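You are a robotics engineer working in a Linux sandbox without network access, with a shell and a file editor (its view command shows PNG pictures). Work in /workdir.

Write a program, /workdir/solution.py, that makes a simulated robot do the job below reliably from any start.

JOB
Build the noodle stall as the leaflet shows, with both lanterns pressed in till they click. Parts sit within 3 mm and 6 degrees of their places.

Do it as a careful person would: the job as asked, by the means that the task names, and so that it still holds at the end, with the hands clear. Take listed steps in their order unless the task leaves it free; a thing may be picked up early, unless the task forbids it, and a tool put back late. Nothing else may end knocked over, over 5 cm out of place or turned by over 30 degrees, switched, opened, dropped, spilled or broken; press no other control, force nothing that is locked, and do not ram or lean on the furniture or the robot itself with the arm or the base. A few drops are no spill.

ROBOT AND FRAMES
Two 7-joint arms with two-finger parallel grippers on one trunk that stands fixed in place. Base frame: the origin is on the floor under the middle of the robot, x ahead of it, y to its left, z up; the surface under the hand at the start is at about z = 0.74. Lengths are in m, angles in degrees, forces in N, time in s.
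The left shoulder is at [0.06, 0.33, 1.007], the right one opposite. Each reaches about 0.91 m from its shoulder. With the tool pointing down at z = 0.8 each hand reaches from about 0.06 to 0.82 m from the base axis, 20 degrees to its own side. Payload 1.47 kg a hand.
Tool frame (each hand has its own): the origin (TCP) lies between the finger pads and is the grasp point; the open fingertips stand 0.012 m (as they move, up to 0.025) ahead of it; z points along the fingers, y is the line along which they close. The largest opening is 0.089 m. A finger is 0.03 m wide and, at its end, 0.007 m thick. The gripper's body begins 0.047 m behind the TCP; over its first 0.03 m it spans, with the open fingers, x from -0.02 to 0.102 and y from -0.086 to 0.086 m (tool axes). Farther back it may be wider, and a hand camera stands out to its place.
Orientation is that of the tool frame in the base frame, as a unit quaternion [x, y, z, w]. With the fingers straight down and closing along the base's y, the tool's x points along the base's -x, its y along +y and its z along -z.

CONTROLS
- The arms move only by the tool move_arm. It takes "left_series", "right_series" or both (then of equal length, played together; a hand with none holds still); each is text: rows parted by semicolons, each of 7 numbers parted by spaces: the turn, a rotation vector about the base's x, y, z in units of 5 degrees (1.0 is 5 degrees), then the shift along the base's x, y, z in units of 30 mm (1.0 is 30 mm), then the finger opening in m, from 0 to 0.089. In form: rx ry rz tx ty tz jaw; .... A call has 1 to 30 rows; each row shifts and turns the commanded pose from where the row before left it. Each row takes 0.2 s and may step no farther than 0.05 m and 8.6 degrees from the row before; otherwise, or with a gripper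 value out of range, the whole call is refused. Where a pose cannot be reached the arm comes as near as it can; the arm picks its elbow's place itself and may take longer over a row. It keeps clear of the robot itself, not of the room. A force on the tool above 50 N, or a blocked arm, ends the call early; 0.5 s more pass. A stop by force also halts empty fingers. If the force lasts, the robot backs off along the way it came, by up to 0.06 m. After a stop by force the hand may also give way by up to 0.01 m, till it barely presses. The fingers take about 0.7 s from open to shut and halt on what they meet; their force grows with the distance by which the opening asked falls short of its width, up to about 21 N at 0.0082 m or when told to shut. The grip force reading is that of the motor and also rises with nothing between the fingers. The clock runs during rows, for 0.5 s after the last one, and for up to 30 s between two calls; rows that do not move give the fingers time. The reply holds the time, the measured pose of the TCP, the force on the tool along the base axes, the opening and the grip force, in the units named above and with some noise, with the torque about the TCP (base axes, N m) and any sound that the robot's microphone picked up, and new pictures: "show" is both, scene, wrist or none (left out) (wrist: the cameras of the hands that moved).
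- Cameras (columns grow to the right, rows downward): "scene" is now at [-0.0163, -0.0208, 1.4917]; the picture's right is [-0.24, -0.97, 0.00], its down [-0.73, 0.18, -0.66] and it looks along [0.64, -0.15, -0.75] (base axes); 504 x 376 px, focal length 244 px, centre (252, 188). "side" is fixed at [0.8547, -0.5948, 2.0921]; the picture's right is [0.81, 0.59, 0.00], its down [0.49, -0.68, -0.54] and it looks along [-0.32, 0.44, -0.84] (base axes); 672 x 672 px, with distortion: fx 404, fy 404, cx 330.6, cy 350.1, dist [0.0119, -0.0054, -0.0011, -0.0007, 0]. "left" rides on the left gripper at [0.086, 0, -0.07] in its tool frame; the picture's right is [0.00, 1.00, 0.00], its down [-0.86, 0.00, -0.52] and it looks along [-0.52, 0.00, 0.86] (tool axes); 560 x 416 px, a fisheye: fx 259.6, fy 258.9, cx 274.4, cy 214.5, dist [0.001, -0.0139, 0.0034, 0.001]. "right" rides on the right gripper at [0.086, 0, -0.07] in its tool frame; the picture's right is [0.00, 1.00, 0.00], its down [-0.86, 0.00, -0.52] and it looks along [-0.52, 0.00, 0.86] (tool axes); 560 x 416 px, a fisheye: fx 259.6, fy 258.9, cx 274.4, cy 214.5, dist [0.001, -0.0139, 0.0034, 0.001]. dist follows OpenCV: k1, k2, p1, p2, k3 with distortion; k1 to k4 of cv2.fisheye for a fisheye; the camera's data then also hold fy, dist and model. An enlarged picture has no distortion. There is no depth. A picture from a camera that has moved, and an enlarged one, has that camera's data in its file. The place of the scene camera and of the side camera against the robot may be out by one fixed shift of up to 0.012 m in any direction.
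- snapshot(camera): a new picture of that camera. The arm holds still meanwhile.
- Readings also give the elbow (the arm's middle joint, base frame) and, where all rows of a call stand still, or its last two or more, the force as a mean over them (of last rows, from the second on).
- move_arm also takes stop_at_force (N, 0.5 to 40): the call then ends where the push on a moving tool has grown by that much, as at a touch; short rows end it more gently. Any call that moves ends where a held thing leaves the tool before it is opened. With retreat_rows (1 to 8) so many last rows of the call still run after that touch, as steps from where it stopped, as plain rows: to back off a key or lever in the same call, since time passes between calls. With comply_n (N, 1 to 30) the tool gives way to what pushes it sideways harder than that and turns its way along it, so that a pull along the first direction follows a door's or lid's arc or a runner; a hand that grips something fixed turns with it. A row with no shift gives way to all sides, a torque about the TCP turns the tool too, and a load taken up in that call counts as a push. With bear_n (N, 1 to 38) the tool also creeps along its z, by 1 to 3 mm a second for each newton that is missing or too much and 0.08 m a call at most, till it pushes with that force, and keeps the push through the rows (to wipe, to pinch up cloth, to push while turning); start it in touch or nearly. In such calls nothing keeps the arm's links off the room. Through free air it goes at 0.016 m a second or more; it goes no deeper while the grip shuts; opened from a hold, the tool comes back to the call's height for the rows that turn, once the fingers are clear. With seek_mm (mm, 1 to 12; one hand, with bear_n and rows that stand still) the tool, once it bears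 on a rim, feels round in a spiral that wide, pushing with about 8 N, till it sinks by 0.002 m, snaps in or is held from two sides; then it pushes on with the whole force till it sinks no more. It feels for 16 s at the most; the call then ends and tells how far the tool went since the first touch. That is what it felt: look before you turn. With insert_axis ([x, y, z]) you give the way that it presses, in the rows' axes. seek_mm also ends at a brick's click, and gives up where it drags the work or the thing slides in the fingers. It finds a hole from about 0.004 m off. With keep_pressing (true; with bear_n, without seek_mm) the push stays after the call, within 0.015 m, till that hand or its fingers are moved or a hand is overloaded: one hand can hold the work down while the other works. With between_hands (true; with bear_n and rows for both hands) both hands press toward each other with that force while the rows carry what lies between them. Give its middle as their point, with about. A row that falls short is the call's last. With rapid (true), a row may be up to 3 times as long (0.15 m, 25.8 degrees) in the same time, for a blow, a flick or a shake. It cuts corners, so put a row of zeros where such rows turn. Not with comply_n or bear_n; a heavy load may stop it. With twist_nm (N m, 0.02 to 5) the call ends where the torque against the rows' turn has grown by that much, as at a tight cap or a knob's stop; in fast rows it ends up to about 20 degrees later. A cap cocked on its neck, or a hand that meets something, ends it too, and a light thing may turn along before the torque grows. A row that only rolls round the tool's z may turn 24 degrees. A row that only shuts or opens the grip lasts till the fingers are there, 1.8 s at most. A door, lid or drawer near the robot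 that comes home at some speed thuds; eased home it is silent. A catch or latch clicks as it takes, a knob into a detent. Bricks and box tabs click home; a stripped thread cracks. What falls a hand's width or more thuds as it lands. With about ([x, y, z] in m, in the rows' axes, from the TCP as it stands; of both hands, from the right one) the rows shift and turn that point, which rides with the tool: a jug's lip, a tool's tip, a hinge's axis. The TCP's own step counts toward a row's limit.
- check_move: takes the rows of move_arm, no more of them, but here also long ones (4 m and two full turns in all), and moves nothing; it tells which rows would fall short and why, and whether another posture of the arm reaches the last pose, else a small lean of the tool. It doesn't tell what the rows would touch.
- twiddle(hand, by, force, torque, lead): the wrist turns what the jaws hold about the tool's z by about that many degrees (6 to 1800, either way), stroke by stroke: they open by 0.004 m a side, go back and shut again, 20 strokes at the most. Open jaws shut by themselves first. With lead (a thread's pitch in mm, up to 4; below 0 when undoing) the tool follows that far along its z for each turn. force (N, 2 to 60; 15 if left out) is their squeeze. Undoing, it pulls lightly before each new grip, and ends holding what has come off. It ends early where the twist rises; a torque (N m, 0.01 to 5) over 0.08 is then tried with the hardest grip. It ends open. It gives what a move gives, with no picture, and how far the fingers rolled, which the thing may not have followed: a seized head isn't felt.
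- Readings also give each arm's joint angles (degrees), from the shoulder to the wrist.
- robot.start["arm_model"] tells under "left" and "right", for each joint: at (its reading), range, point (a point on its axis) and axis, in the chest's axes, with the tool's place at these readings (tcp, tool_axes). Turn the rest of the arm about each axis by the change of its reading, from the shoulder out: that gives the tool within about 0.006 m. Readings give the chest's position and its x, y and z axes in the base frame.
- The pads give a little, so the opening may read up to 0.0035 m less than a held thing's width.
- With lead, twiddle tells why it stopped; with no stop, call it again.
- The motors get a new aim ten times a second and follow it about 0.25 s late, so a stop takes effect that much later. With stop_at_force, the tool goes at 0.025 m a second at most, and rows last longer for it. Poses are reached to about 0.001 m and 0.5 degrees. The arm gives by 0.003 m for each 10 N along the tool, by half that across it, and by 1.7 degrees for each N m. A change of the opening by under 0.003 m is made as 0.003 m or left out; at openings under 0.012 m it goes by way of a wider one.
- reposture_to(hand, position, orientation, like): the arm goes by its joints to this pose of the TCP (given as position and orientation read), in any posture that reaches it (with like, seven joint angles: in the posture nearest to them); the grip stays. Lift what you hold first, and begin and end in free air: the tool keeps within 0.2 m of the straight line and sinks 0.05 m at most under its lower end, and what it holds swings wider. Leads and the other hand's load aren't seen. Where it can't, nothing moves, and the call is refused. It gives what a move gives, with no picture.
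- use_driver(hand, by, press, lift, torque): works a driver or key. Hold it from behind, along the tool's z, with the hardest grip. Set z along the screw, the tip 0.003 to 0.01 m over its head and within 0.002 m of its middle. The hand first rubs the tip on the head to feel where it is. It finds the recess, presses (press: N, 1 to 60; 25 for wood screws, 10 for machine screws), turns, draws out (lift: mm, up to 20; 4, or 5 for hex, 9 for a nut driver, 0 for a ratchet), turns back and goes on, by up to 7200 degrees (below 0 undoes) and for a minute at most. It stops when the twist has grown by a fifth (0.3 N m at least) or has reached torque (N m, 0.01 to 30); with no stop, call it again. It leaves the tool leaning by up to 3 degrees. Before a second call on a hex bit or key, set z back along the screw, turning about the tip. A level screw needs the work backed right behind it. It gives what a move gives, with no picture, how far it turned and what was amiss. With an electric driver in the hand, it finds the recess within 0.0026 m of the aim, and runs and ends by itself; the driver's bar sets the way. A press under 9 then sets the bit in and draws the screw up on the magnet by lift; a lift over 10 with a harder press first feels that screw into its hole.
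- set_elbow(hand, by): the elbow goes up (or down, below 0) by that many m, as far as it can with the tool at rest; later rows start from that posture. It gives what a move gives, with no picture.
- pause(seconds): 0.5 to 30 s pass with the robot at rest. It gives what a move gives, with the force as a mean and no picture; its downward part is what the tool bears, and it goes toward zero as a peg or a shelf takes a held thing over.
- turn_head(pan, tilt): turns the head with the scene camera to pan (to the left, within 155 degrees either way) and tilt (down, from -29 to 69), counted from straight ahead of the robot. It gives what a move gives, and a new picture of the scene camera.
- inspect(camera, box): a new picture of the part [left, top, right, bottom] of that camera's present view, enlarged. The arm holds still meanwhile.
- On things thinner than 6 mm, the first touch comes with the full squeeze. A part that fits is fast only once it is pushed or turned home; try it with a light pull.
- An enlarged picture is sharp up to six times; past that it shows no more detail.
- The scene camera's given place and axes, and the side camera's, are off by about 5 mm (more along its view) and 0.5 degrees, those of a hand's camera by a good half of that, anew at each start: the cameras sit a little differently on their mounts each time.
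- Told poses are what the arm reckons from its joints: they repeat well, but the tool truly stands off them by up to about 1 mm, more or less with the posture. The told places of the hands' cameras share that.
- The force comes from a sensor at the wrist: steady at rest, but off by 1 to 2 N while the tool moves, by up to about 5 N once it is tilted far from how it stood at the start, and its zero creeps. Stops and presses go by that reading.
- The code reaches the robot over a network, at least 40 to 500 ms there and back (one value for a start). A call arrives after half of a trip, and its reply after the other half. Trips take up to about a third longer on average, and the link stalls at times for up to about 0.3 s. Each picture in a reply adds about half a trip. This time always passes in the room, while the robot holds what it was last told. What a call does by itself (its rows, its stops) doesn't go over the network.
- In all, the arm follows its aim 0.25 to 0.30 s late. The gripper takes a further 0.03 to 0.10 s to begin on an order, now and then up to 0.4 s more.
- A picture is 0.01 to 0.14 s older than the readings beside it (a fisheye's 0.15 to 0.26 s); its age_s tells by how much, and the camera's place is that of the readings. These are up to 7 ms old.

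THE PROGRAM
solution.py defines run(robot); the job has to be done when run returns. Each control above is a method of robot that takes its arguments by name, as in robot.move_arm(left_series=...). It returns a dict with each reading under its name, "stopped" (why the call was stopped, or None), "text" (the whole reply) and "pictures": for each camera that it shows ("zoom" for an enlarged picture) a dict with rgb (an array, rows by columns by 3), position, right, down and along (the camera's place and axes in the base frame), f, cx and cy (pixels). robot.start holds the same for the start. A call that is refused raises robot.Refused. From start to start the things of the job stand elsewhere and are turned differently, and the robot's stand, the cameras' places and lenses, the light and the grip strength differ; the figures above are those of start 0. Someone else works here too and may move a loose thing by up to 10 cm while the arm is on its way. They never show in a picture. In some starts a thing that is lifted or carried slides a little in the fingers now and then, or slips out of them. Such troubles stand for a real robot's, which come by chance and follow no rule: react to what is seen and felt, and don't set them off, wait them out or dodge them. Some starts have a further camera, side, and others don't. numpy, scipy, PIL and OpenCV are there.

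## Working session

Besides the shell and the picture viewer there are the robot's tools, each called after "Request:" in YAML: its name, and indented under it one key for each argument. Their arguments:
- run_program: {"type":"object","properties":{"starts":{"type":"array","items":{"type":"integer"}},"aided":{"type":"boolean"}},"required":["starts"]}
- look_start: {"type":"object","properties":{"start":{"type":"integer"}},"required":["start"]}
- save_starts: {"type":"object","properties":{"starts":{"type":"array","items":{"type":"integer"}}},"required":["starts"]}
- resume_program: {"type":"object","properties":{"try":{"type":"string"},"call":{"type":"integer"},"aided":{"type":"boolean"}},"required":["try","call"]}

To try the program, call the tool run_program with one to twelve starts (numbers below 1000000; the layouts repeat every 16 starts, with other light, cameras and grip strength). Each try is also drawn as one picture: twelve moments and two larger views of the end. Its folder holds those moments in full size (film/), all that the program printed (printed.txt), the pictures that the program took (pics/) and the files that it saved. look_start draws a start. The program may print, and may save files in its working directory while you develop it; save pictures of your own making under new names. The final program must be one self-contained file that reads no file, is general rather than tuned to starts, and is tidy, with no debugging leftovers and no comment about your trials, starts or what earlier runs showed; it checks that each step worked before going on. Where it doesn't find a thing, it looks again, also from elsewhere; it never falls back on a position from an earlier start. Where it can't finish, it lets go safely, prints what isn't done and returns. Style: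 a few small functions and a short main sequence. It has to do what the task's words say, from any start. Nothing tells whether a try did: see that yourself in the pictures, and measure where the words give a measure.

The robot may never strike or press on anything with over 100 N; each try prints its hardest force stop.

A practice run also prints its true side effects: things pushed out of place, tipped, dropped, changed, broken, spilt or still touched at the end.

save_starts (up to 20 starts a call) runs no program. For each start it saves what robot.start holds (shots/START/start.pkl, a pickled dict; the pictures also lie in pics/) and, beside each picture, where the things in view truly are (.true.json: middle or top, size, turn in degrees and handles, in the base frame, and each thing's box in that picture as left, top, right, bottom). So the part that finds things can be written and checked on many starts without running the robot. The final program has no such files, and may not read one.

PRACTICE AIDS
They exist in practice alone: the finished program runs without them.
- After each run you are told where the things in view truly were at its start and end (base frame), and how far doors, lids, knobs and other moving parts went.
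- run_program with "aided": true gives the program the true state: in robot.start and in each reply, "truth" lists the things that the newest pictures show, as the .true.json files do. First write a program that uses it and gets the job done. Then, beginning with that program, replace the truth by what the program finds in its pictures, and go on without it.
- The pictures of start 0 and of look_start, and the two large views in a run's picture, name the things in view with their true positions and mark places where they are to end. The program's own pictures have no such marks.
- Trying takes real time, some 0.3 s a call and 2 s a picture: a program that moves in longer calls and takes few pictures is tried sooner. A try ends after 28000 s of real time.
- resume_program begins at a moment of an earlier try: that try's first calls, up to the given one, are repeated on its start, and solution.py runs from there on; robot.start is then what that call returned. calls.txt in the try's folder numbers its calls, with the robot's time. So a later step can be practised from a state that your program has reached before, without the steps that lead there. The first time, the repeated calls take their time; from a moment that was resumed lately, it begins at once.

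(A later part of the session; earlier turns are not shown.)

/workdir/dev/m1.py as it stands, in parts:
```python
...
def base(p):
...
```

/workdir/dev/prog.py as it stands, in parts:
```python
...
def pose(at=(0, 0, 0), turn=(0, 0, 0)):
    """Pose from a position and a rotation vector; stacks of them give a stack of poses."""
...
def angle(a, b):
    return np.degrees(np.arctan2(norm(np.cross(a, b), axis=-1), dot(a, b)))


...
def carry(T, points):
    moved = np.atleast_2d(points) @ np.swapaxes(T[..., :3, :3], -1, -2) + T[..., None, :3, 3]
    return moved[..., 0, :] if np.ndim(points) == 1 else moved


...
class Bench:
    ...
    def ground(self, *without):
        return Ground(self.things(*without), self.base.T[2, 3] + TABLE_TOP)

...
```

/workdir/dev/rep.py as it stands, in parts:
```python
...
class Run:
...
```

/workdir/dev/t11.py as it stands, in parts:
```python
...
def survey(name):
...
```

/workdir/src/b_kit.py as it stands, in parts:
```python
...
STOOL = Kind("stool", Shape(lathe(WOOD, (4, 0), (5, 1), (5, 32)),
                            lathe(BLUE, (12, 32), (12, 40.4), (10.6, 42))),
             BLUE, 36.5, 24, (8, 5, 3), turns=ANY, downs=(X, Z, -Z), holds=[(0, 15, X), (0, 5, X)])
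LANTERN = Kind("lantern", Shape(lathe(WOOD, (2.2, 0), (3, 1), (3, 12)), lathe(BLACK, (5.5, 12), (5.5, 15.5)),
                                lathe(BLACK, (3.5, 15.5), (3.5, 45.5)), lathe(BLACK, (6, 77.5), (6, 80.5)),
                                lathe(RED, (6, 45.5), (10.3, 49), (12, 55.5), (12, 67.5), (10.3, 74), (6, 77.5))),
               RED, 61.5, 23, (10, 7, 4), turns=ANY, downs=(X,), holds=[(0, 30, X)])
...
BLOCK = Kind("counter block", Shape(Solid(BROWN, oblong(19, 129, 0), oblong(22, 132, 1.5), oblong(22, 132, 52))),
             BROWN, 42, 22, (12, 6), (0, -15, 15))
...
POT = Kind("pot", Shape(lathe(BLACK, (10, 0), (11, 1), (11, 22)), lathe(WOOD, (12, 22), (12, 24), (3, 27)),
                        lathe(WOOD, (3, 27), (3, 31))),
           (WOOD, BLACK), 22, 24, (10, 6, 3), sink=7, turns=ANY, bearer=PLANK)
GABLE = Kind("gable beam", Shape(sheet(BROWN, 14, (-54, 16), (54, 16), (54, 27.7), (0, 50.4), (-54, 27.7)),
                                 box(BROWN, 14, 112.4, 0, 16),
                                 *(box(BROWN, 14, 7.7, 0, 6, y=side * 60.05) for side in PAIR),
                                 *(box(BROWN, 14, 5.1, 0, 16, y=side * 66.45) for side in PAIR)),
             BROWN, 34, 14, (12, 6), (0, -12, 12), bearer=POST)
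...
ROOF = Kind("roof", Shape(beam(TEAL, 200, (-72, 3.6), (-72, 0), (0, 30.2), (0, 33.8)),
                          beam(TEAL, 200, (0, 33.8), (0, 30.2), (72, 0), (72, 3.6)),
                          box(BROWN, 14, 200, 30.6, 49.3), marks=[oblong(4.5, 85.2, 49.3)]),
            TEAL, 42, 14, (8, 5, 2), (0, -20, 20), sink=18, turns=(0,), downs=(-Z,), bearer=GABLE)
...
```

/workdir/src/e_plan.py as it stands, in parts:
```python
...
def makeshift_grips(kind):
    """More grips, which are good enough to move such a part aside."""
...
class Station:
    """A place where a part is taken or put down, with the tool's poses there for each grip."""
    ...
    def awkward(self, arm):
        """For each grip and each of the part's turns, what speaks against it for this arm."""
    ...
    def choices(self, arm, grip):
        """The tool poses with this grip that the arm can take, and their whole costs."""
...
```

```bash
cd /workdir; cat src/f_bench.py src/g_job.py
```

```text
# ---------------------------------------------------------------- the bench

SHOULDER = Kind("shoulder", Shape(lathe(WHITE, (85, -400), (85, 70))), WHITE, downs=())
TABLE_HEIGHT = 740
SPOTS = [(-180, -170, 20), (-180, -420, 20), (80, -420, 20), (80, -170, 20),
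         (40, 100, 20), (20, 320, 20), (-180, 320, 20), (-180, 70, 20)]

# How far a pose may be off, in shifts and turns: of a part just spotted, one measured before,
# one in the hand (along the tool's axes) and one that is built in.
SPOTTED, RESTING = (3, 3, 3, 4, 4, 5), (3, 3, 0.8, 1.5, 1.5, 4)
HELD, SLID, BUILT = (3, 0.7, 3, 1.5, 4, 1.5), (7, 0.7, 7, 1.5, 10, 1.5), (1, 1, 0.7, 0.7, 0.7, 1)


class Bench:
    """What the robot knows of its bench, and its means of looking and moving there."""

    def __init__(self, robot):
        self.head, self.arms, self.busy = Head(robot), [Arm(robot, "right"), Arm(robot, "left")], None
        self.base, self.leaflet, self.parts = Thing(BASE), Thing(LEAFLET), [Thing(kind) for kind, _ in PACKED]

    def things(self, *without):
        """Everything whose place is known, but for these."""
        fixed = [Thing(SHOULDER, pose(arm.shoulder)) for arm in self.arms] + [Thing(BENCH, self.base.T)]
        return [t for t in fixed + [self.base, self.leaflet] + self.parts if t.T is not None and t not in without]

    def ground(self, *without):
        return Ground(self.things(*without), self.base.T[2, 3] + TABLE_TOP)

    def floor(self, points, level=None):
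        """The height of the table, mat or base under these points (NaN off the table); the mat's for None."""
        if level:
            return level if points is None else np.where(norm(points[:, :2], axis=1) < 1000, level, np.nan)
        if points is None:
            return self.base.T[2, 3] + MAT_TOP
        x, y, _ = carry(inv(self.base.T), points[:, :2] @ np.eye(2, 3)).T
        zones = [(abs(x + 20) < 85) & (abs(y) < 100), (abs(x + 75.5) < 163.5) & (abs(y) < 418),
                 (abs(x - 50) < 335) & (abs(y) < 620) & ((x < 110) | (y > -360))]
        heights = self.base.T[2, 3] + np.select(zones, (0, MAT_TOP, TABLE_TOP), np.nan)
        if self.leaflet.T is not None:
            x, y, _ = carry(inv(self.leaflet.T), points[:, :2] @ np.eye(2, 3) + self.leaflet.T[2, 3] * Z).T
            heights[(x > 0) & (abs(y) < 210)] = np.nan
        return heights

    def headroom(self, arm, T, least):
        """How far over that pose the hand, and what it holds, is in free air."""
        return max(least, self.ground(arm.load).rise(arm, T, arm.outline()))

    def travel(self, arm, T, onward=()):
        """Take the hand, and what it holds, to that pose. The other arm is put out of the way first."""
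        if self.busy not in (arm, None):
            self.park(self.busy)
        self.busy = arm
        self.arms.sort(key=lambda other: other is not arm)
        if not self.steer(arm, T, onward):
            self.park(arm)
            self.busy = arm
            if not self.steer(arm, T, onward):
                raise Trouble(f"there is no free way for the {arm.side} arm")

    def steer(self, arm, T, onward=()):
        arm.lift_elbow()
        path = route(arm, T, self.ground(arm.load), arm.outline(), onward)
        if path and not arm.follow(path):
            raise Trouble(f"the {arm.side} arm did not get through")
        arm.lift_elbow()
        return bool(path)

    def parking(self, arm):
        """A pose out of the other arm's way, from which the hand's camera sees the base."""
        aside = np.clip(arm.shoulder[1], max(-250, self.base.T[1, 3] - 460 - arm.shoulder[1]), 250)
        at = arm.shoulder + (np.sqrt(310 ** 2 - aside ** 2), aside, 220)
        x, y, _ = self.base.hub - at
        return pose(at, np.degrees(np.arctan2(y, x)) * Z) @ pose(turn=-20 * Y) @ DOWN @ pose(200 * Z)

    def park(self, arm):
        arm.jaw = arm.jaw if arm.load else WIDEST_JAW
        if not self.steer(arm, self.parking(arm)):
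            arm.move(raised(arm.aim, max(0, self.base.T[2, 3] + 380 - arm.T[2, 3])))
            arm.untwist()
            if not self.steer(arm, self.parking(arm)):
                raise Trouble(f"the {arm.side} arm cannot get out of the way")
        if arm.twisted():
            arm.untwist()
        self.busy = None

    def look_at(self, point, radius, distance=250, slant=22, roll=None, aside=0, arms=None, past=()):
        """Bring a hand camera before the point and picture what lies round it."""
        arm, T = plan_look(point, arms or self.arms, self.ground(), self.things(*past), distance, slant, roll, aside)
        arm.jaw = LOOKING_JAW
        self.travel(arm, T)
        return arm.look(point + circle(radius, 0))

    def find(self, thing, views):
        """Search the pictures for a thing whose place is not known. Returns whether it was found."""
        others = self.things(thing)
        colours, best = [view.colours(others) for view in views], (0.95, None)
        for thing.T in guesses(thing.kind, views, colours, self.floor)[:8]:
            support = fit(thing, views, others, SPOTTED)
            if support > 0.55:
                score = support + colour_fill(thing.shape, thing.T[None], views, colours)[0]
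                best = max(best, (score, thing.T), key=lambda guess: guess[0])
        thing.T, thing.lost = best[1], False
        if thing.T is not None and thing.kind is ROOF:
            thing.T = max(thing.T @ spins((0, 180)), key=lambda T: ribbing(T, views))
        return thing.T is not None

    def search(self, part):
        """Look for a part that is not where it was thought to be: there first, then all over the bench."""
        spots = carry(self.base.T, SPOTS)
        if part.T is not None:
            last = np.r_[part.hub[:2], spots[0, 2]]
            spots = np.r_[[last, last], spots[np.argsort(norm(spots - last, axis=1))]]
        views, before = [], part.T
        for spot, (slant, roll) in [*zip(spots, cycle([(0, None), (35, None)])), *zip(spots, cycle([(35, -90), (35, 90)]))]:
            part.T = before
            views.append(self.look_at(spot, 170, 260, slant, roll))
            if self.find(part, views[-3:]):
                return
        raise Trouble(f"the {part.kind.name} is not to be seen")

    def watch(self, arm, points):
        """Pictures of these points on the stall from this arm, the other arm and the head, all tied to the base."""
        whole, result = np.r_[carry(self.base.T, PLATE.corners), points], []
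        for eye in (*self.arms, self.head):
            views = [eye.look(whole)] + ([eye.look(points)] if eye is arm else [])
            for view in views:
                view.screens = [arm.hand()]
            seen = Thing(BASE, self.base.T)
            if fit(seen, views, self.things(self.base), (2, 2, 1.5, 0.1, 0.1, 0.3)) > 0.55:
                change = self.base.T @ inv(seen.T)
                eye.correct(change)
                for view in views:
                    view.T = change @ view.T
            elif eye is not arm:
                continue
            result += views
        return result

    def find_base(self):
        """Find the base with the head camera, turning the head if need be."""
        for pan in (None, 0, -30, 30):
            if pan is not None:
                self.head.turn(pan)
            self.base.T = self.spot_base(self.head.look())
            if self.base.T is not None:
                return
        raise Trouble("the base is not to be seen")

    def spot_base(self, view):
        poses = guesses(BASE_ON_MAT, [view], [view.colours([])], lambda points: self.floor(points, TABLE_HEIGHT))
        return best_fit(BASE, poses, [view], (8, 8, 5, 0, 0, 4), 0.6)

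    def find_leaflet(self):
        """Clear the arms from before the head camera and find the leaflet, which stands behind the base."""
        for arm in self.arms:
            arm.move(raised(arm.aim, max(0, self.base.T[2, 3] + 300 - arm.T[2, 3])))
        for arm in self.arms[::-1]:
            self.park(arm)
        view = self.head.look(carry(self.base.T, box(WHITE, 400, 600, -30, 280, 100).corners))
        fit(self.base, [view], [], (4, 4, 4, 0, 0, 2))
        poses = [self.base.T @ pose((x, y, TABLE_TOP), yaw * Z)
                 for x, y, yaw in product((120, 180), (-50, 0, 50, 100), (-4, 4, 12))]
        self.leaflet.T = best_fit(LEAFLET, poses, [view], (25, 20, 2, 0, 1, 5), 0.5)

    def calibrate(self, arm, first):
        """Find how the hand's camera sits on its mount, and the base's pose, from several sides."""
        looks = [(30, -125, 0.5), (20, -60, -0.5), (25, 0, 0.5), (48, 60, 0), (30, 125, -0.5)][::1 if arm.roll < 0 else -1]
        views, before = [], self.base.T
        for slant, roll, aside in looks:
            view = self.look_at(carry(self.base.T, -20 * X), 135, 240, slant, roll, aside, [arm], [self.base])
            seen = self.spot_base(view)
            if seen is not None:
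                self.base.T = seen if first else self.base.T
                views.append(view)
        if len(views) < 2:
            raise Trouble(f"the {arm.side} hand's camera does not show the base")
        told, seen = views[0].T, Thing(BASE, self.base.T)
        for _ in range(2):
            fit(seen, views, [], (4, 4, 4, 0.05, 0.05, 1), camera_spread=(3, 3, 3, 0.3, 0.3, 0.3))
        arm.correction = inv(told) @ views[0].T
        if first:
            change, self.base.T = seen.T @ inv(before), seen.T
            self.head.correct(change)
            if self.leaflet.T is not None:
                self.leaflet.T = change @ self.leaflet.T
        arm.correct(self.base.T @ inv(seen.T))

    def survey(self):
        """Look over the whole bench for the parts."""
        views = [self.look_at(spot, 200, 300) for spot in carry(self.base.T, SPOTS)]
        for part, (_, rack) in zip(self.parts, PACKED):
            part.T = rack and self.base.T @ pose(rack)
        for part in self.parts:
            if part.T is None:
                self.find(part, views)


# ---------------------------------------------------------------- the job

def plan(bench, part, goal):
    if part.T is None or part.lost:
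        bench.search(part)
    return plan_move(part, goal, bench.arms, bench.base.T, bench.ground(part))


def approach(bench, kind, goal):
    """Bring the open hand over a loose part of that kind and make sure of it. Returns the part and its transfer."""
    for _ in range(5):
        spare = [part for part in bench.parts if part.kind is kind and part.goal is None]
        move, part = min(((plan(bench, part, goal), part) for part in spare), key=lambda option: option[0].cost)
        arm, before = move.arm, part.T
        if arm is None:
            raise Trouble(f"there is no way to grip the {kind.name}")
        if arm.twisted():
            bench.park(arm)
        arm.jaw = LOOKING_JAW
        bench.travel(arm, raised(move.here, bench.headroom(arm, move.here, 45)), [move.here])
        if fit(part, [arm.look(part.corners)], bench.things(part), RESTING) < 0.55:
            part.T, part.lost = before, True
        elif max(part.error(before)) < 6:
            return part, move._replace(here=part.T @ inv(before) @ move.here)
    raise Trouble(f"the {kind.name} does not stay in its place")


def take(part, move):
    """Grip the part as planned, and lift it."""
    kind, arm, here, width = part.kind, move.arm, move.here, move.grip.width
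    arm.jaw = move.grip.opening
    arm.settle(raised(here, max(arm.T[2, 3] - here[2, 3], 20)), 0.6)
    height = arm.aim[2, 3] - here[2, 3]
    if height > 20 and arm.lower(height - 15, 6, 5) or arm.lower(arm.T[2, 3] - here[2, 3], 5, 2):
        if arm.T[2, 3] - here[2, 3] > 2.5:
            raise Trouble(f"the fingers met something on the way to the {kind.name}")
        arm.move(raised(arm.aim, 1.5))
    arm.grip(0)
    if not (max(width - 3.5, 2.5) if move.final else 2.5) < arm.width < width + 2:
        part.lost = True
        raise Trouble(f"the fingers missed the {kind.name}")
    arm.load, arm.hold, arm.span = part, inv(arm.T) @ part.T, arm.width
    arm.move(raised(arm.aim, 25), 4)


def adapt(bench, kind, seat, views):
    """The seat, moved along with the parts that bear it as the pictures show them."""
    bearers = [part for part in bench.parts if part.kind is kind.bearer and part.goal is not None]
    bearers = sorted(bearers, key=lambda part: norm(part.hub - seat[:3, 3]))[:2]
    meant, found = [], []
    for part in bearers:
        seen = Thing(part.kind, part.T)
        if fit(seen, views, bench.things(part), BUILT) > 0.5:
            part.T = seen.T
        marks = part.kind.hub + np.outer(PAIR, Y) * (0 if part.kind.round else 50)
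        meant.append(carry(part.aligned(part.goal), marks))
        found.append(carry(part.T, marks))
    if not bearers:
        return seat
    meant, found = np.concatenate(meant), np.concatenate(found)
    a, b = ((points - points.mean(0))[:, :2] @ (1, 1j) for points in (meant, found))
    return pose(found.mean(0), np.angle(np.vdot(a, b), deg=True) * Z) @ pose(-meant.mean(0)) @ seat


def sight(bench, arm, seat):
    """Measure how the part lies in the hand and where its seat is. Returns that seat."""
    part = arm.load
    views = bench.watch(arm, np.r_[part.corners, carry(seat, part.shape.corners)])
    for spread in (HELD, SLID, SLID):
        seen = Thing(part.kind, part.T)
        fit(seen, views, bench.things(part), spread, arm.T)
        if fit(seen, views, bench.things(part), HELD, arm.T) > 0.55:
            part.T, arm.hold = seen.T, inv(arm.T) @ seen.T
            return adapt(bench, part.kind, seat, views)
    raise Trouble(f"the {part.kind.name} is not to be seen in the hand")


def push_home(arm, T, feel):
    """From just over the seat, take the tool down to this pose. Returns whether the part went in."""
    kind = arm.load.kind

    def height():
        return arm.T[2, 3] - T[2, 3]

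    arm.settle(raised(T, kind.sink + 5))
    arm.lower(kind.sink + 9, 6, 1)
    if height() > (3 if kind is LANTERN else 1.5):
        arm.press(7)
    if feel and height() > kind.sink - 2.5:
        arm.seek(3 if kind.bearer is None else 5, 6)
    if kind is LANTERN:
        return height() < 4 and (arm.press(25) or arm.press(32) or height() < 0.8)
    return height() < 2.5


def insert(bench, arm, seat):
    """Put the held part into its seat."""
    part, sink = arm.load, arm.load.kind.sink
    T = seat @ inv(arm.hold)
    bench.travel(arm, raised(T, bench.headroom(arm, T, sink + 15)), [T])
    for attempt in range(6):
        T = sight(bench, arm, seat) @ inv(arm.hold)
        height = arm.aim[2, 3] - T[2, 3]
        if height > sink + 25:
            arm.move(raised(T, height))
            if arm.lower(height - sink - 15, 6, 5):
                raise Trouble(f"the {part.kind.name} met something over its place")
            T = sight(bench, arm, seat) @ inv(arm.hold)
        if push_home(arm, T, attempt % 2 or part.kind.bearer is None) and part.error(sight(bench, arm, seat))[0] < 2.5:
            return
        arm.move(raised(arm.aim, T[2, 3] + sink + 8 - arm.T[2, 3]), 3)
    raise Trouble(f"the {part.kind.name} does not go in")


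def let_go(bench, arm):
    """Open the hand and take it up clear of the part."""
    arm.load = None
    arm.grip(min(max(arm.span + 2 * GAP, 16), WIDEST_JAW))
    arm.move(raised(arm.aim, 20), 4)
    arm.move(raised(arm.aim, bench.headroom(arm, arm.aim, 20)))
    arm.grip(LOOKING_JAW)


def set_down(bench, arm, T):
    """Put the held part down on the mat, with the tool in about this pose."""
    bench.travel(arm, raised(T, bench.headroom(arm, T, 20)), [T])
    arm.settle(arm.aim, 0.8)
    arm.lower(arm.T[2, 3] - T[2, 3] - 6, 6, 5) or arm.lower(10, 4, 1)
    let_go(bench, arm)


def back_off(bench):
    """After a mishap: take the working hand straight up, and open it if it holds nothing."""
    arm = bench.busy
    if arm:
        arm.aim = arm.T
        if not arm.load:
            arm.grip(max(arm.width + 6, 16) if arm.jaw == 0 else arm.jaw)
        arm.follow(steps_to(arm.aim, raised(arm.aim, bench.headroom(arm, arm.aim, 30)), 6))


def build_in(bench, kind, goal):
    """Take a part of that kind to the goal, and see that it sits there."""
    for _ in range(8):
        try:
            if not (bench.busy and bench.busy.load):
                part, move = approach(bench, kind, goal)
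                arm, seat = move.arm, move.there @ inv(move.here) @ part.T
                take(part, move)
            if not move.final:
                set_down(bench, arm, move.there)
                continue
            insert(bench, arm, Thing(kind, seat).aligned(goal))
            let_go(bench, arm)
            part.lost = fit(part, bench.watch(arm, part.corners), bench.things(part), BUILT) < 0.5
            if not part.lost and max(np.divide(part.error(goal), (3, 5))) < 1:
                part.goal = goal
                return
        except Trouble as trouble:
            print(f"Trying again: {trouble}.")
            back_off(bench)
    raise Trouble(f"the {kind.name} could not be put in")


def prepare(bench):
    bench.find_base()
    bench.find_leaflet()
    for rank, arm in enumerate(sorted(bench.arms, key=lambda arm: norm(arm.shoulder - bench.base.hub))):
        bench.calibrate(arm, rank == 0)
    bench.survey()


def build(bench):
    for kind, goal in STEPS:
        goal = bench.base.T @ goal
        if not any(part.kind is kind and np.array_equal(part.goal, goal) for part in bench.parts):
            build_in(bench, kind, goal)
    bench.park(bench.busy)


def run(robot):
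    bench = Bench(robot)
    prepare(bench)
    build(bench)
```

```bash
cd /workdir/dev; for f in build.py debug.py resume.py st.py ed.py t11.py t14.py t8.py; do echo "=== $f"; cat $f; done
```

```text
=== build.py
import sys,glob
s=''.join(open(f).read() for f in sorted(glob.glob('/workdir/src/*.py')))
open('/workdir/dev/prog.py','w').write(s)
for extra in sys.argv[1:]: s+='\n\n'+open(f'/workdir/dev/{extra}.py').read()
open('/workdir/solution.py','w').write(s)
compile(s,'solution.py','exec'); print(len(s.splitlines()),'lines')

import runpy; runpy.run_path('/workdir/solution.py')
=== debug.py
# ======================================================= DEVELOPMENT ONLY
import pickle, time, traceback, base64
np.set_printoptions(precision=2, suppress=True, linewidth=200)
_LOG = dict(views=[], fits=[], finds=[], states=[]); _S = dict(clock=0, t0=time.time(), bench=None, depth=0, zoom=0, calls=0)
_F = []
def _say(*a):
    if not _F: _F.append(open('debug.txt', 'w'))
    print(f"[{_S['clock']:.0f}|{_S['calls']}]", *a, file=_F[0], flush=True)
def _rel(T):
    B = _S['bench'].base.T
    T = T if B is None else inv(B) @ T
    return f"{T[:3,3].round(1)} tilt {min(angle(T[:3,2],Z),angle(T[:3,2],-Z)):.1f} yaw {np.degrees(np.arctan2(T[1,0],T[0,0])):.1f}"
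def _off(part, goal):
    G = part.aligned(goal); return f"foot {(part.T - G)[:3, 3]} rot {rotvec(part.T @ inv(G))}"
def _wrap(owner, name):
    def deco(f):
        old = owner[name] if isinstance(owner, dict) else getattr(owner, name)
        new = lambda *a, **k: f(old, *a, **k)
        owner.__setitem__(name, new) if isinstance(owner, dict) else setattr(owner, name, new)
    return deco
_G = globals()
class _Proxy:
    def __init__(s, r): s.r, s.start, s.Refused = r, r.start, r.Refused
    def __getattr__(s, n):
        def call(**k):
            _S['calls'] += 1; reply = getattr(s.r, n)(**k); _S['clock'] = reply.get('clock', _S['clock']); _S['text'] = reply['text']; return reply
        return call
def _state(things): return [(t.kind.name, t.T.copy()) for t in things if t.T is not None]
def _slim(p): return {k: (v.shape if k == 'rgb' else np.asarray(v).tolist()) for k, v in p.items()}
def _fat(p): return dict(p, rgb=np.zeros(p['rgb']))
def _dump(b):
    arms = [{k: (_slim(v) if k == 'lens' else b.parts.index(v) if k == 'load' and v else v) for k, v in vars(a).items() if k not in ('robot', 'reply')} for a in b.arms]
    return pickle.dumps(dict(arms=arms, busy=b.busy and b.busy.side, head=(_slim(b.head.lens), b.head.drift), base=b.base.T, leaflet=b.leaflet.T, parts=[(p.T, p.goal, p.lost) for p in b.parts], calls=_S['calls']))
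def _restore(robot, data):
    d = pickle.loads(data); b = Bench.__new__(Bench); b.head, b.arms = Head.__new__(Head), []; vars(b.head).update(robot=robot, lens=_fat(d['head'][0]), drift=d['head'][1])
    b.base, b.leaflet, b.parts = Thing(BASE, d['base']), Thing(LEAFLET, d['leaflet']), [Thing(k) for k, _ in PACKED]
    for p, (T, goal, *lost) in zip(b.parts, d['parts']): p.T, p.goal, p.lost = T, goal, any(lost)
    for a in d['arms']:
        arm = Arm.__new__(Arm); arm.bias = a['force']; arm.span = a['width']; arm.joints = np.array([0, 0, 0, 0, 0, 90, 0]); arm.turn_sign = 1 if a['side'] == 'right' else -1; vars(arm).update(a, robot=robot, lens=_fat(a['lens']), load=None if a['load'] is None else b.parts[a['load']]); b.arms.append(arm)
    b.busy = next((a for a in b.arms if a.side == d['busy']), None); _S.update(bench=b, calls=d['calls']); return b
def _mark(label, *extra): _LOG['states'].append((_S['calls'], label, _dump(_S['bench']), extra))
@_wrap(Bench, '__init__')
def _(old, s, robot): _S['bench'] = s; old(s, robot)
@_wrap(Arm, 'read')
def _(old, s, reply):
    old(s, reply); s.reply = reply
    extra = [l for l in reply['text'].split('\n') if not l.startswith(('clock', 'left_', 'right_', 'chest', 'head', 'stopped')) and 'joints allow' not in l]
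    if reply['stopped'] and 'as was asked' not in reply['stopped'] or extra: _say('    !', (reply['stopped'] or '').split('hand): ')[-1][:110], '|', ' / '.join(extra)[:200])
@_wrap(Arm, 'follow')
def _(old, s, path, **k):
    ok = old(s, path, **k); d = (s.T - path[-1])[:3, 3]
    if ok and not k and norm(d) > 1.8: _say('      off by', d, s.reply[s.side + '_joint angles'])
    if not ok and not k: _say('    follow failed', s.side, 'want', _rel(path[-1]), 'at', _rel(s.T), s.reply[s.side + '_joint angles'], s.force)
    return ok
@_wrap(Arm, 'reaches')
def _(old, s, path):
    r = old(s, path)
    if not r: _say('      no reach', _S.get('text', '')[:170])
    return r
@_wrap(Bench, 'travel')
def _(old, s, arm, *a):
    old(s, arm, *a); j = np.array(arm.reply[arm.side + '_joint angles'])
    if arm.load or abs(j[[0, 2, 4]]).max() > 110 or j[5] < 15: _say('      joints', arm.side, j.round())
@_wrap(Arm, 'lift_elbow')
def _(old, s):
    T = s.T; j = s.reply[s.side + '_joint angles'] if hasattr(s, 'reply') else 0; old(s)
    if norm((s.T - T)[:3, 3]) > 1.5 or T is not s.T and 'reach' in s.text: _say('      elbow moved tool', (s.T - T)[:3, 3], j, s.reply[s.side + '_joint angles'])
@_wrap(Arm, 'lower')
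def _(old, s, distance, force, *a):
    z = s.T[2, 3]; r = old(s, distance, force, *a)
    if r or s.load: _say(f'    lower {distance:.1f} F{force}: went {z - s.T[2, 3]:.1f} hit {r} f {s.force}', s.load and _rel(s.load.T) or '')
    return r
@_wrap(Arm, 'seek')
def _(old, s, *a):
    T = s.T; r = old(s, *a); _say('    seek', a, 'went', (s.T - T)[:3, 3], 'f', s.force, s.load and _rel(s.load.T) or ''); return r
@_wrap(Arm, 'press')
def _(old, s, *a):
    T = s.T; r = old(s, *a); _say('    press', a, 'went', (s.T - T)[:3, 3], 'f', s.force, s.load and _rel(s.load.T) or ''); return r
@_wrap(Arm, 'relax')
def _(old, s, *a):
    T, f = s.T, s.force; r = old(s, *a)
    if s.T is not T: _say('      relax from f', f, 'went', (s.T - T)[:3, 3], rotvec(s.T @ inv(T)))
@_wrap(Arm, 'grip')
def _(old, s, w):
    old(s, w)
    if w == 0: _say('    shut', s.side, f'{s.width:.1f}', _rel(s.T), 'roll', round(s.roll), 'f', s.force)
@_wrap(Arm, 'correct')
def _(old, s, change):
    T = _S['bench'].base.T; old(s, change); d = (change @ T - T)[:3, 3]
    if norm(d) > 1.5: _say('    corrected', s.side, d, rotvec(change))
@_wrap(_G, 'enlarge')
def _(old, robot, camera, *a):
    p = old(robot, camera, *a); p['n'] = _S['zoom']; p['call'] = _S['calls']; _S['zoom'] += 1; return p
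@_wrap(View, '__init__')
def _(old, s, picture, *a):
    old(s, picture, *a); s.n = picture.get('n')
    b = _S['bench']; arm = b.busy or b.arms[0]
    _LOG['views'].append(dict(picture={k: v for k, v in picture.items() if k != 'rgb'}, camera=s.T, tool=arm.T, width=[round(arm.width)]))
@_wrap(_G, 'fit')
def _(old, thing, views, others, spread, *a, **k):
    T0 = thing.T.copy(); cams = [v.T.copy() for v in views]; r = old(thing, views, others, spread, *a, **k)
    if not _S['depth']:
        _LOG['fits'].append(dict(kind=thing.kind.name, T0=T0, T=thing.T.copy(), views=[v.n for v in views], cams=cams, others=_state(others), spread=spread, a=a, k=k, r=r))
        d = carry(thing.T, thing.kind.hub) - carry(T0, thing.kind.hub)
        if r < 0.62 or thing.kind is not BASE and (norm(d) > 0.6 or norm(rotvec(thing.T @ inv(T0))) > 1.2):
            _say(f"  fit#{len(_LOG['fits'])-1}", thing.kind.name, [v.n for v in views], f"{r:.2f}", 'moved', d.round(1), rotvec(thing.T @ inv(T0)).round(1))
    return r
@_wrap(Bench, 'find')
def _(old, s, thing, views, *a):
    others = _state(s.things(thing)); _S['depth'] += 1
    try: r = old(s, thing, views, *a)
    finally: _S['depth'] -= 1
    _LOG['finds'].append(dict(kind=thing.kind.name, T=thing.T, views=[v.n for v in views], others=others))
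    _say(f"  find#{len(_LOG['finds'])-1}", thing.kind.name, views[-1].n, r and _rel(thing.T)); return r
@_wrap(_G, 'best_fit')
def _(old, *a):
    _S['depth'] += 1
    try: return old(*a)
    finally: _S['depth'] -= 1
@_wrap(Bench, 'calibrate')
def _(old, s, arm, *a):
    old(s, arm, *a); _say('calibrated', arm.side, arm.correction[:3, 3], rotvec(arm.correction), 'base', s.base.T[:3, 3], rotvec(s.base.T))
@_wrap(_G, 'build_in')
def _(old, b, kind, goal):
    _say('STEP', kind.name, _rel(goal)); _mark('step')
    try: old(b, kind, goal)
    except Trouble:
        if b.busy and b.busy.load or not _G.get('_GO_ON'): raise
    for part in b.parts:
        if part.goal is goal: _say('  DONE', kind.name, _off(part, goal))
@_wrap(_G, 'insert')
def _(old, b, arm, seat, *a):
    _mark('insert', seat); return old(b, arm, seat, *a)
@_wrap(_G, 'back_off')
def _(old, b):
    old(b); _mark('mishap')
@_wrap(_G, 'plan_move')
def _(old, part, *a):
    t = time.time(); m = old(part, *a)
    if m.cost > 9 or not m.final: _say('  plan', part.kind.name, _rel(part.T), f'cost {m.cost:.1f} final {m.final} {time.time() - t:.0f}s')
    return m
@_wrap(Arm, 'untwist')
def _(old, s):
    j = s.joints; old(s); _say('      untwist', s.side, j.round(), s.joints.round())
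@_wrap(_G, 'sight')
def _(old, b, arm, seat):
    r = old(b, arm, seat); _say('  sight', _off(arm.load, r), '| seat', (r - seat)[:3, 3] if arm.load.kind.bearer else ''); return r
@_wrap(Trouble, '__init__')
def _(old, s, *a): old(s, *a); _say('  TROUBLE', *a)
@_wrap(_G, 'run')
def _(old, robot):
    try: (_G.get('_resumed') or old)(_Proxy(robot))
    except Trouble: pass
    except Exception: print(traceback.format_exc()[-900:])
    finally:
        _LOG['end'] = _state(_S['bench'].things()) if _S['bench'].base.T is not None else []
        pickle.dump(_LOG, open('log.pkl', 'wb')); _say('end', f"{time.time()-_S['t0']:.0f}s real")
=== resume.py
# usage: resume.py RUN CALL [script]: builds solution.py to go on from the state marked at that call
import sys,glob,pickle,base64,subprocess
d=sorted(glob.glob(f'/workdir/runs/*{sys.argv[1]}'))[-1]; L=pickle.load(open(d+'/log.pkl','rb'))
c,label,data,extra=[s for s in L['states'] if s[0]==int(sys.argv[2])][-1]
body=open(f'/workdir/dev/{sys.argv[3]}.py').read() if len(sys.argv)>3 else '''
def _go(b, label, extra):
    if label == 'insert':
        part = b.busy.load; goal = min((b.base.T @ g for k, g in STEPS if k is part.kind), key=lambda g: norm(g[:3, 3] - extra[0][:3, 3])); insert(b, b.busy, Thing(part.kind, extra[0]).aligned(goal)); let_go(b, b.busy); part.goal = goal
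    build(b)
'''
open('/workdir/dev/_r.py','w').write(body+f"\ndef _resumed(robot):\n    _go(_restore(robot, base64.b64decode({base64.b64encode(data)!r})), {label!r}, pickle.loads(base64.b64decode({base64.b64encode(pickle.dumps(extra))!r})))\n")
subprocess.run(['python3','/workdir/dev/build.py','debug','_r'],check=True); print(d.split('/')[-1],c,label)
=== st.py
# load a marked state offline: from st import *; b,label,extra=load('017_start15',590)
import sys,glob,pickle,runpy
G=runpy.run_path('/workdir/dev/_dbg.py') if False else None
src=''.join(open(f).read() for f in sorted(glob.glob('/workdir/src/*.py')))+'\n'+open('/workdir/dev/debug.py').read().replace("open('debug.txt', 'w')","__import__('sys').stdout")
exec(compile(src,'prog','exec'),globals())
def load(run,call=None):
    d=sorted(glob.glob(f'/workdir/runs/*{run}'))[-1]; L=pickle.load(open(d+'/log.pkl','rb'))
    c,label,data,extra=[s for s in L['states'] if call is None or s[0]==call][-1]
    return _restore(None,data),label,extra
=== ed.py
def sub(p,a,b):
    import glob
    p=p if '/' in p else glob.glob('/workdir/src/'+p+'_*.py')[0]
    s=open(p).read(); assert s.count(a)==1,(p,a[:60],s.count(a)); open(p,'w').write(s.replace(a,b))
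=== t11.py
from rep import *
import mock,os
def survey(name):
    r=Run(name); b=mock.make(r.start%16); c=f'/workdir/dev/cache/{r.start%16}.pkl'
    if not os.path.exists(c):
        E=r.things(r.log['end']); b.base.T=[t for t in E if t.kind is BASE][0].T; b.leaflet.T=[t for t in E if t.kind is LEAFLET][0].T
        views=[r.view(n) for n in r.log['finds'][0]['views']]
        for part,(_,rack) in zip(b.parts,PACKED): part.T=rack and b.base.T@pose(rack)
        for p in b.parts:
            if p.T is None: b.find(p,views)
        os.makedirs('cache',exist_ok=True); pickle.dump((b.base.T,b.leaflet.T,[p.T for p in b.parts]),open(c,'wb'))
    b.base.T,b.leaflet.T,Ts=pickle.load(open(c,'rb'))
    for p,T in zip(b.parts,Ts): p.T=T
    return b
if __name__=='__main__':
  for name in sys.argv[1:]:
    b=survey(name); print(name)
    for kind,goal in STEPS:
      goal=b.base.T@goal
      for _ in range(3):
        t0=time.time(); sp=[p for p in b.parts if p.kind is kind and p.goal is None and p.T is not None]
        if not sp: print(kind.name,'missing'); break
        m,p=min(((plan_move(p,goal,b.arms,b.base.T,b.ground(p)),p) for p in sp),key=lambda o:o[0].cost); c,arm,g,here,there,final=m
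        if c>6 or not final or time.time()-t0>3: print(f'  {kind.name[:7]} {(inv(b.base.T)@p.T)[:3,3].round()} {c:.1f}',arm and f"{arm.side[0]} tilt {angle(here[:3,2],-Z):.0f}>{angle(there[:3,2],-Z):.0f} roll {arm.posture(here)[1]:.0f}>{arm.posture(there)[1]:.0f} tcp {(inv(p.T)@here)[:3,3].round()} {final} w{g.width} to {(inv(b.base.T)@there)[:3,3].round()}",f'{time.time()-t0:.1f}s')
        if arm: b.arms.sort(key=lambda o:o is not arm); arm.roll=arm.posture(there)[1]
        if final: p.T=p.goal=goal; break
        p.T=there@inv(here)@p.T
=== t14.py
from t11 import *
ims=[]
for name,kind,at in (('012_start0',LANTERN,(108,-452)),('012_start7',STOOL,(91,-179)),('012_start7',STOOL,(142,-302)),('012_start12',LANTERN,(-59,-437))):
    b=survey(name); r=Run(name)
    p=min((p for p in b.parts if p.kind is kind and p.T is not None),key=lambda p:norm((inv(b.base.T)@p.T)[:2,3]-at))
    if kind is LANTERN:
        for q in b.parts:
            if q.kind in (STOOL,POST,BLOCK,PLANK,POT): q.T=None
    g=b.ground(p); s=Station(kind,p.T,g); print(name,kind.name,'hub',carry(inv(b.base.T),p.hub),'world',p.hub,'axis',p.T[:3,2],'leaflet',(inv(b.base.T)@b.leaflet.T)[:3,3],rotvec(b.leaflet.T))
    for arm in b.arms:
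        a=s.awkward(arm); tools=s.tools[np.isfinite(a)]
        if len(tools):
            pts=carry(tools,open_hand(kind).shape.outline); o=g.overlap(pts,2); ao=g.arm_overlap(arm,tools)
            print('  ',arm.side,len(tools),'hand ok',(o<-1.5).sum(),'arm ok',(ao<0).sum(),'best overlap',np.sort(o)[:3], 'ok',((o<-1.5)&(ao<0)).sum())
        else: print('  ',arm.side,'none')
    views=[r.view(n) for n in r.log['finds'][0]['views']]; v=min(views,key=lambda v:norm(v.project(p.hub)-280))
    ims.append(overlay(P,v,[p,Thing(BENCH,b.base.T),b.leaflet],[],name))
sheet(ims,2)
=== t8.py
from rep import *
import mock
for name in sys.argv[1:]:
    r=Run(name); b=mock.make(r.start%16); E=r.things(r.log['end']); b.base.T=[t for t in E if t.kind is BASE][0].T; b.leaflet.T=[t for t in E if t.kind is LEAFLET][0].T
    print(name,'leaflet',(inv(b.base.T)@b.leaflet.T)[:3,3])
    views=[r.view(n) for n in r.log['finds'][0]['views']]
    for part,(_,rack) in zip(b.parts,PACKED): part.T=rack and b.base.T@pose(rack)
    for thing in b.parts:
        if thing.T is None:
            t0=time.time(); others=b.things(thing); colours=[v.colours(others) for v in views]; res=[]
            for thing.T in guesses(thing.kind,views,colours,b.floor)[:5]:
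                s=fit(thing,views,others,LYING); f=colour_fill(thing.shape,thing.T[None],views,colours)[0]; res.append((s+f,s,f,thing.T))
            res.sort(key=lambda x:-x[0]); thing.T=res[0][3] if res else None
            print(thing.kind.name[:7],f'{time.time()-t0:.0f}s',' | '.join(f"{s:.2f}+{f:.2f} {carry(inv(b.base.T)@T,thing.kind.hub).round().astype(int)}" for _,s,f,T in res[:3]))
```

```bash
cd /workdir/dev; cat rep.py mock.py show.py; cat > t15.py <<'E'
from t11 import *
b=survey('012_start7'); r=Run('012_start7')
for p in b.parts:
    if p.T is not None and p.kind in (STOOL,LANTERN,POT,BLOCK,GABLE,ROOF): print(p.kind.name,carry(inv(b.base.T),p.hub).round(),p.T[:3,2].round(2))
p=min((p for p in b.parts if p.kind is STOOL),key=lambda p:norm((inv(b.base.T)@p.T)[:2,3]-(142,-302)))
g=b.ground(p); gr=makeshift_grips(STOOL); s=Station(STOOL,p.T,gr,g)
print('world',p.hub,'leaflet',(inv(b.base.T)@b.leaflet.T)[:3,3])
for arm in b.arms:
    a=s.awkward(arm); print(arm.side,np.isfinite(a).sum())
    ok=[(i,s.choices(arm,i)) for i in range(len(gr)) if np.isfinite(a[i]).any()]
    ok=[(c.min()+gr[i].cost,i,t[np.argmin(c)]) for i,(t,c) in ok if len(t)]
    ok.sort(key=lambda o:o[0]); print(len(ok))
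    for c,i,t in ok[:40:3]: print('  ',round(c,1),gr[i].width,gr[i].pose[:3,3].round(),'tilt',angle(t[:3,2],-Z).round())
E
python3 t15.py
```

```text
import sys,glob,pickle,time,re; sys.path.insert(0,'/workdir/dev')
import prog as P; from prog import *; from show import *
from PIL import Image
np.set_printoptions(precision=2,suppress=True,linewidth=200)
PL=[(465,-152),(365,-52),(415,-2),(315,-52),(415,-152),(265,-202),(365,-152),(415,-102),(415,-102),(365,-102),(265,-202),(365,-202),(365,-152),(415,-152),(315,-102),(415,-52)]
KINDS={k.name:k for k in vars(P).values() if isinstance(k,Kind)}; KINDS['base']=BASE
class R: pass
class Run:
    def __init__(s,name):
        s.dir=sorted(glob.glob(f'/workdir/runs/*{name}'))[-1]; s.log=pickle.load(open(s.dir+'/log.pkl','rb')); s.start=int(s.dir.split('start')[-1])
        s.files=sorted(glob.glob(s.dir+'/pics/*zoom.png'),key=lambda f:int(re.findall(r'(\d+)_zoom',f)[0])); s.v={v['picture']['n']:v for v in s.log['views']}; s.files=s.files[len(s.files)-len(s.v):]
        s.true=pose((*(np.array(PL[s.start%16])+(210.2,-4.7)),767))
    def view(s,n,corr=None):
        v=s.v[n]; p=dict(v['picture'],rgb=np.array(Image.open(s.files[n]).convert('RGB')))
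        w=v['width'][0] if v['width'] else 60
        return View(p,v['camera'] if 'camera' in v else camera_pose(p)@v['correction'],[Thing(gripper(w,w),v['tool'])] if v['tool'] is not None else [])
    def things(s,L): return [Thing(KINDS[n],T) for n,T in L]
    def fit(s,i):
        f=s.log['fits'][i]; views=[s.view(n) for n in f['views']]
        for v,c in zip(views,f['cams']): v.T=c
        return f,Thing(KINDS[f['kind']],f['T0']),views,s.things(f['others'])
# kinematic stand-in for the robot, for checking the planners without pictures
import sys,time,pickle; sys.path.insert(0,'/workdir/dev')
import prog as P; from prog import *
np.set_printoptions(precision=1,suppress=True,linewidth=200)
PL=[(465,-152),(365,-52),(415,-2),(315,-52),(415,-152),(265,-202),(365,-152),(415,-102),(415,-102),(365,-102),(265,-202),(365,-202),(365,-152),(415,-152),(315,-102),(415,-52)]
class R: pass
def follow(s,path,**k):
    r=np.unwrap(s.posture(np.array([s.T,*path]))[1],period=360); s.roll=r[-1]+360*round((s.roll-r[0])/360); s.T=s.aim=path[-1]; s.rows=getattr(s,'rows',0)+len(path); s.top=max(p[2,3] for p in path)
    if s.load: s.load.T=s.T@s.hold
    return True
Arm.follow=follow; Arm.lift_elbow=lambda s:None; Arm.look=lambda s,*a:None
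def make(i):
    r=R(); r.start=pickle.load(open(f'/workdir/shots/{i}/start.pkl','rb')); b=Bench(r)
    b.base.T=pose((*(np.array(PL[i])+(210,-5)),767)); pass
    return b
if __name__=='__main__':
  for i in (0,2,5,12):
    b=make(i); t=time.time(); [b.park(a) for a in list(b.arms)]; print(i,[(a.side,a.T[:3,3],round(a.roll)) for a in b.arms])
    for arm in list(b.arms):
        for sl,ro,a in [(30, -125, 0.5), (20, -60, -0.5), (25, 0, 0.5), (48, 60, 0), (30, 125, -0.5)]:
            b.look_at(carry(b.base.T,-20*X),135,240,sl,ro,a,[arm],[b.base]); print('  ',arm.side,arm.T[:3,3]-b.base.T[:3,3],round(angle(arm.T[:3,2],-Z)),round(arm.roll),round(arm.top-767),arm.rows,round(time.time()-t,1))
    for x,y in [(-150, -170), (-150, -420), (80, -420), (80, -170), (40, 100), (20, 320), (-150, 320), (-150, 70)]:
        b.look_at(carry(b.base.T,(x,y,20)),200,300); arm=b.busy;  print('  s',arm.side,arm.T[:3,3]-b.base.T[:3,3],round(angle(arm.T[:3,2],-Z)),round(arm.roll),end=';')
    print()
import numpy as np,cv2
from PIL import Image
LUT=np.array([(230,170,60),(120,60,30),(40,90,255),(255,0,0),(0,200,180),(0,0,0),(255,255,255),(70,110,80),(200,190,160),(255,0,255)],np.uint8)
def sheet(ims,cols,out='/workdir/v.png',sc=1):
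    h=max(i.shape[0] for i in ims); w=max(i.shape[1] for i in ims)
    W=np.zeros((h*((len(ims)+cols-1)//cols),w*cols,3),np.uint8)
    for k,i in enumerate(ims): W[k//cols*h:k//cols*h+i.shape[0],k%cols*w:k%cols*w+i.shape[1]]=i
    if sc!=1: W=cv2.resize(W,None,fx=sc,fy=sc,interpolation=cv2.INTER_AREA)
    Image.fromarray(W).save(out)
def overlay(P,view,things,others=(),label='',gamma=0.8,sc=1):
    im=(255*(view.rgb/255)**gamma).astype(np.uint8)
    if sc!=1: im=cv2.resize(im,None,fx=sc,fy=sc,interpolation=cv2.INTER_CUBIC)
    for t in things:
        if t.T is None: continue
        pts,_=P.visible_edges(t,view,[o for o in others if o is not t])
        for u in (view.project(pts)+.5)*sc-.5: im[int(round(u[1])),int(round(u[0]))]=(0,255,255); im[int(round(u[1]))+1,int(round(u[0]))]=(0,255,255)
    cv2.putText(im,label,(4,14),0,.5,(255,0,255))
    return im
roof [ 37. 349.  26.] [0. 0. 1.]
counter block [-80. 158.  25.] [-0. -0.  1.]
gable beam [-110. -226.   17.] [0. 0. 1.]
gable beam [ -61. -226.   17.] [ 0. -0.  1.]
lantern [  -3. -408.   -6.] [ 0.3 -0.9  0.2]
lantern [ -99. -445.  -16.] [-0.8  0.6  0.1]
stool [  40. -439.    9.] [ 0. -0.  1.]
stool [ 126. -171.  -15.] [0.9 0.2 0.2]
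stool [ 143. -302.  -23.] [-0. -0. -1.]
pot [ -20. -145.    6.] [0. 0. 1.]
world [ 767.1 -408.9  744.4] leaflet [155.  -31.5 -25.4]
right 4574
113
   2.8 10 [  0.   4. -11.] tilt 15.0
   2.8 10 [  0.  -4. -11.] tilt 15.0
   3.5 10 [  0.  -5. -15.] tilt 15.0
   3.7 10 [-0. -4. -1.] tilt 15.0
   4.4 10 [ 0.  5. -5.] tilt 15.0
   4.4 10 [ 0. -5. -5.] tilt 15.0
   5.0 10 [  0.   6. -17.] tilt 15.0
   5.3 10 [  0.  -8. -10.] tilt 30.0
   6.0 10 [-0.  6. -7.] tilt 15.0
   6.0 10 [ -0.  10. -13.] tilt 30.0
   6.5 10 [  0. -11. -15.] tilt 30.0
   7.3 12 [ 0. -4. -1.] tilt 15.0
   7.3 12 [ 0. -4. -1.] tilt 15.0
   7.3 11 [ -0.  -4. -11.] tilt 15.0
left 0
0
```

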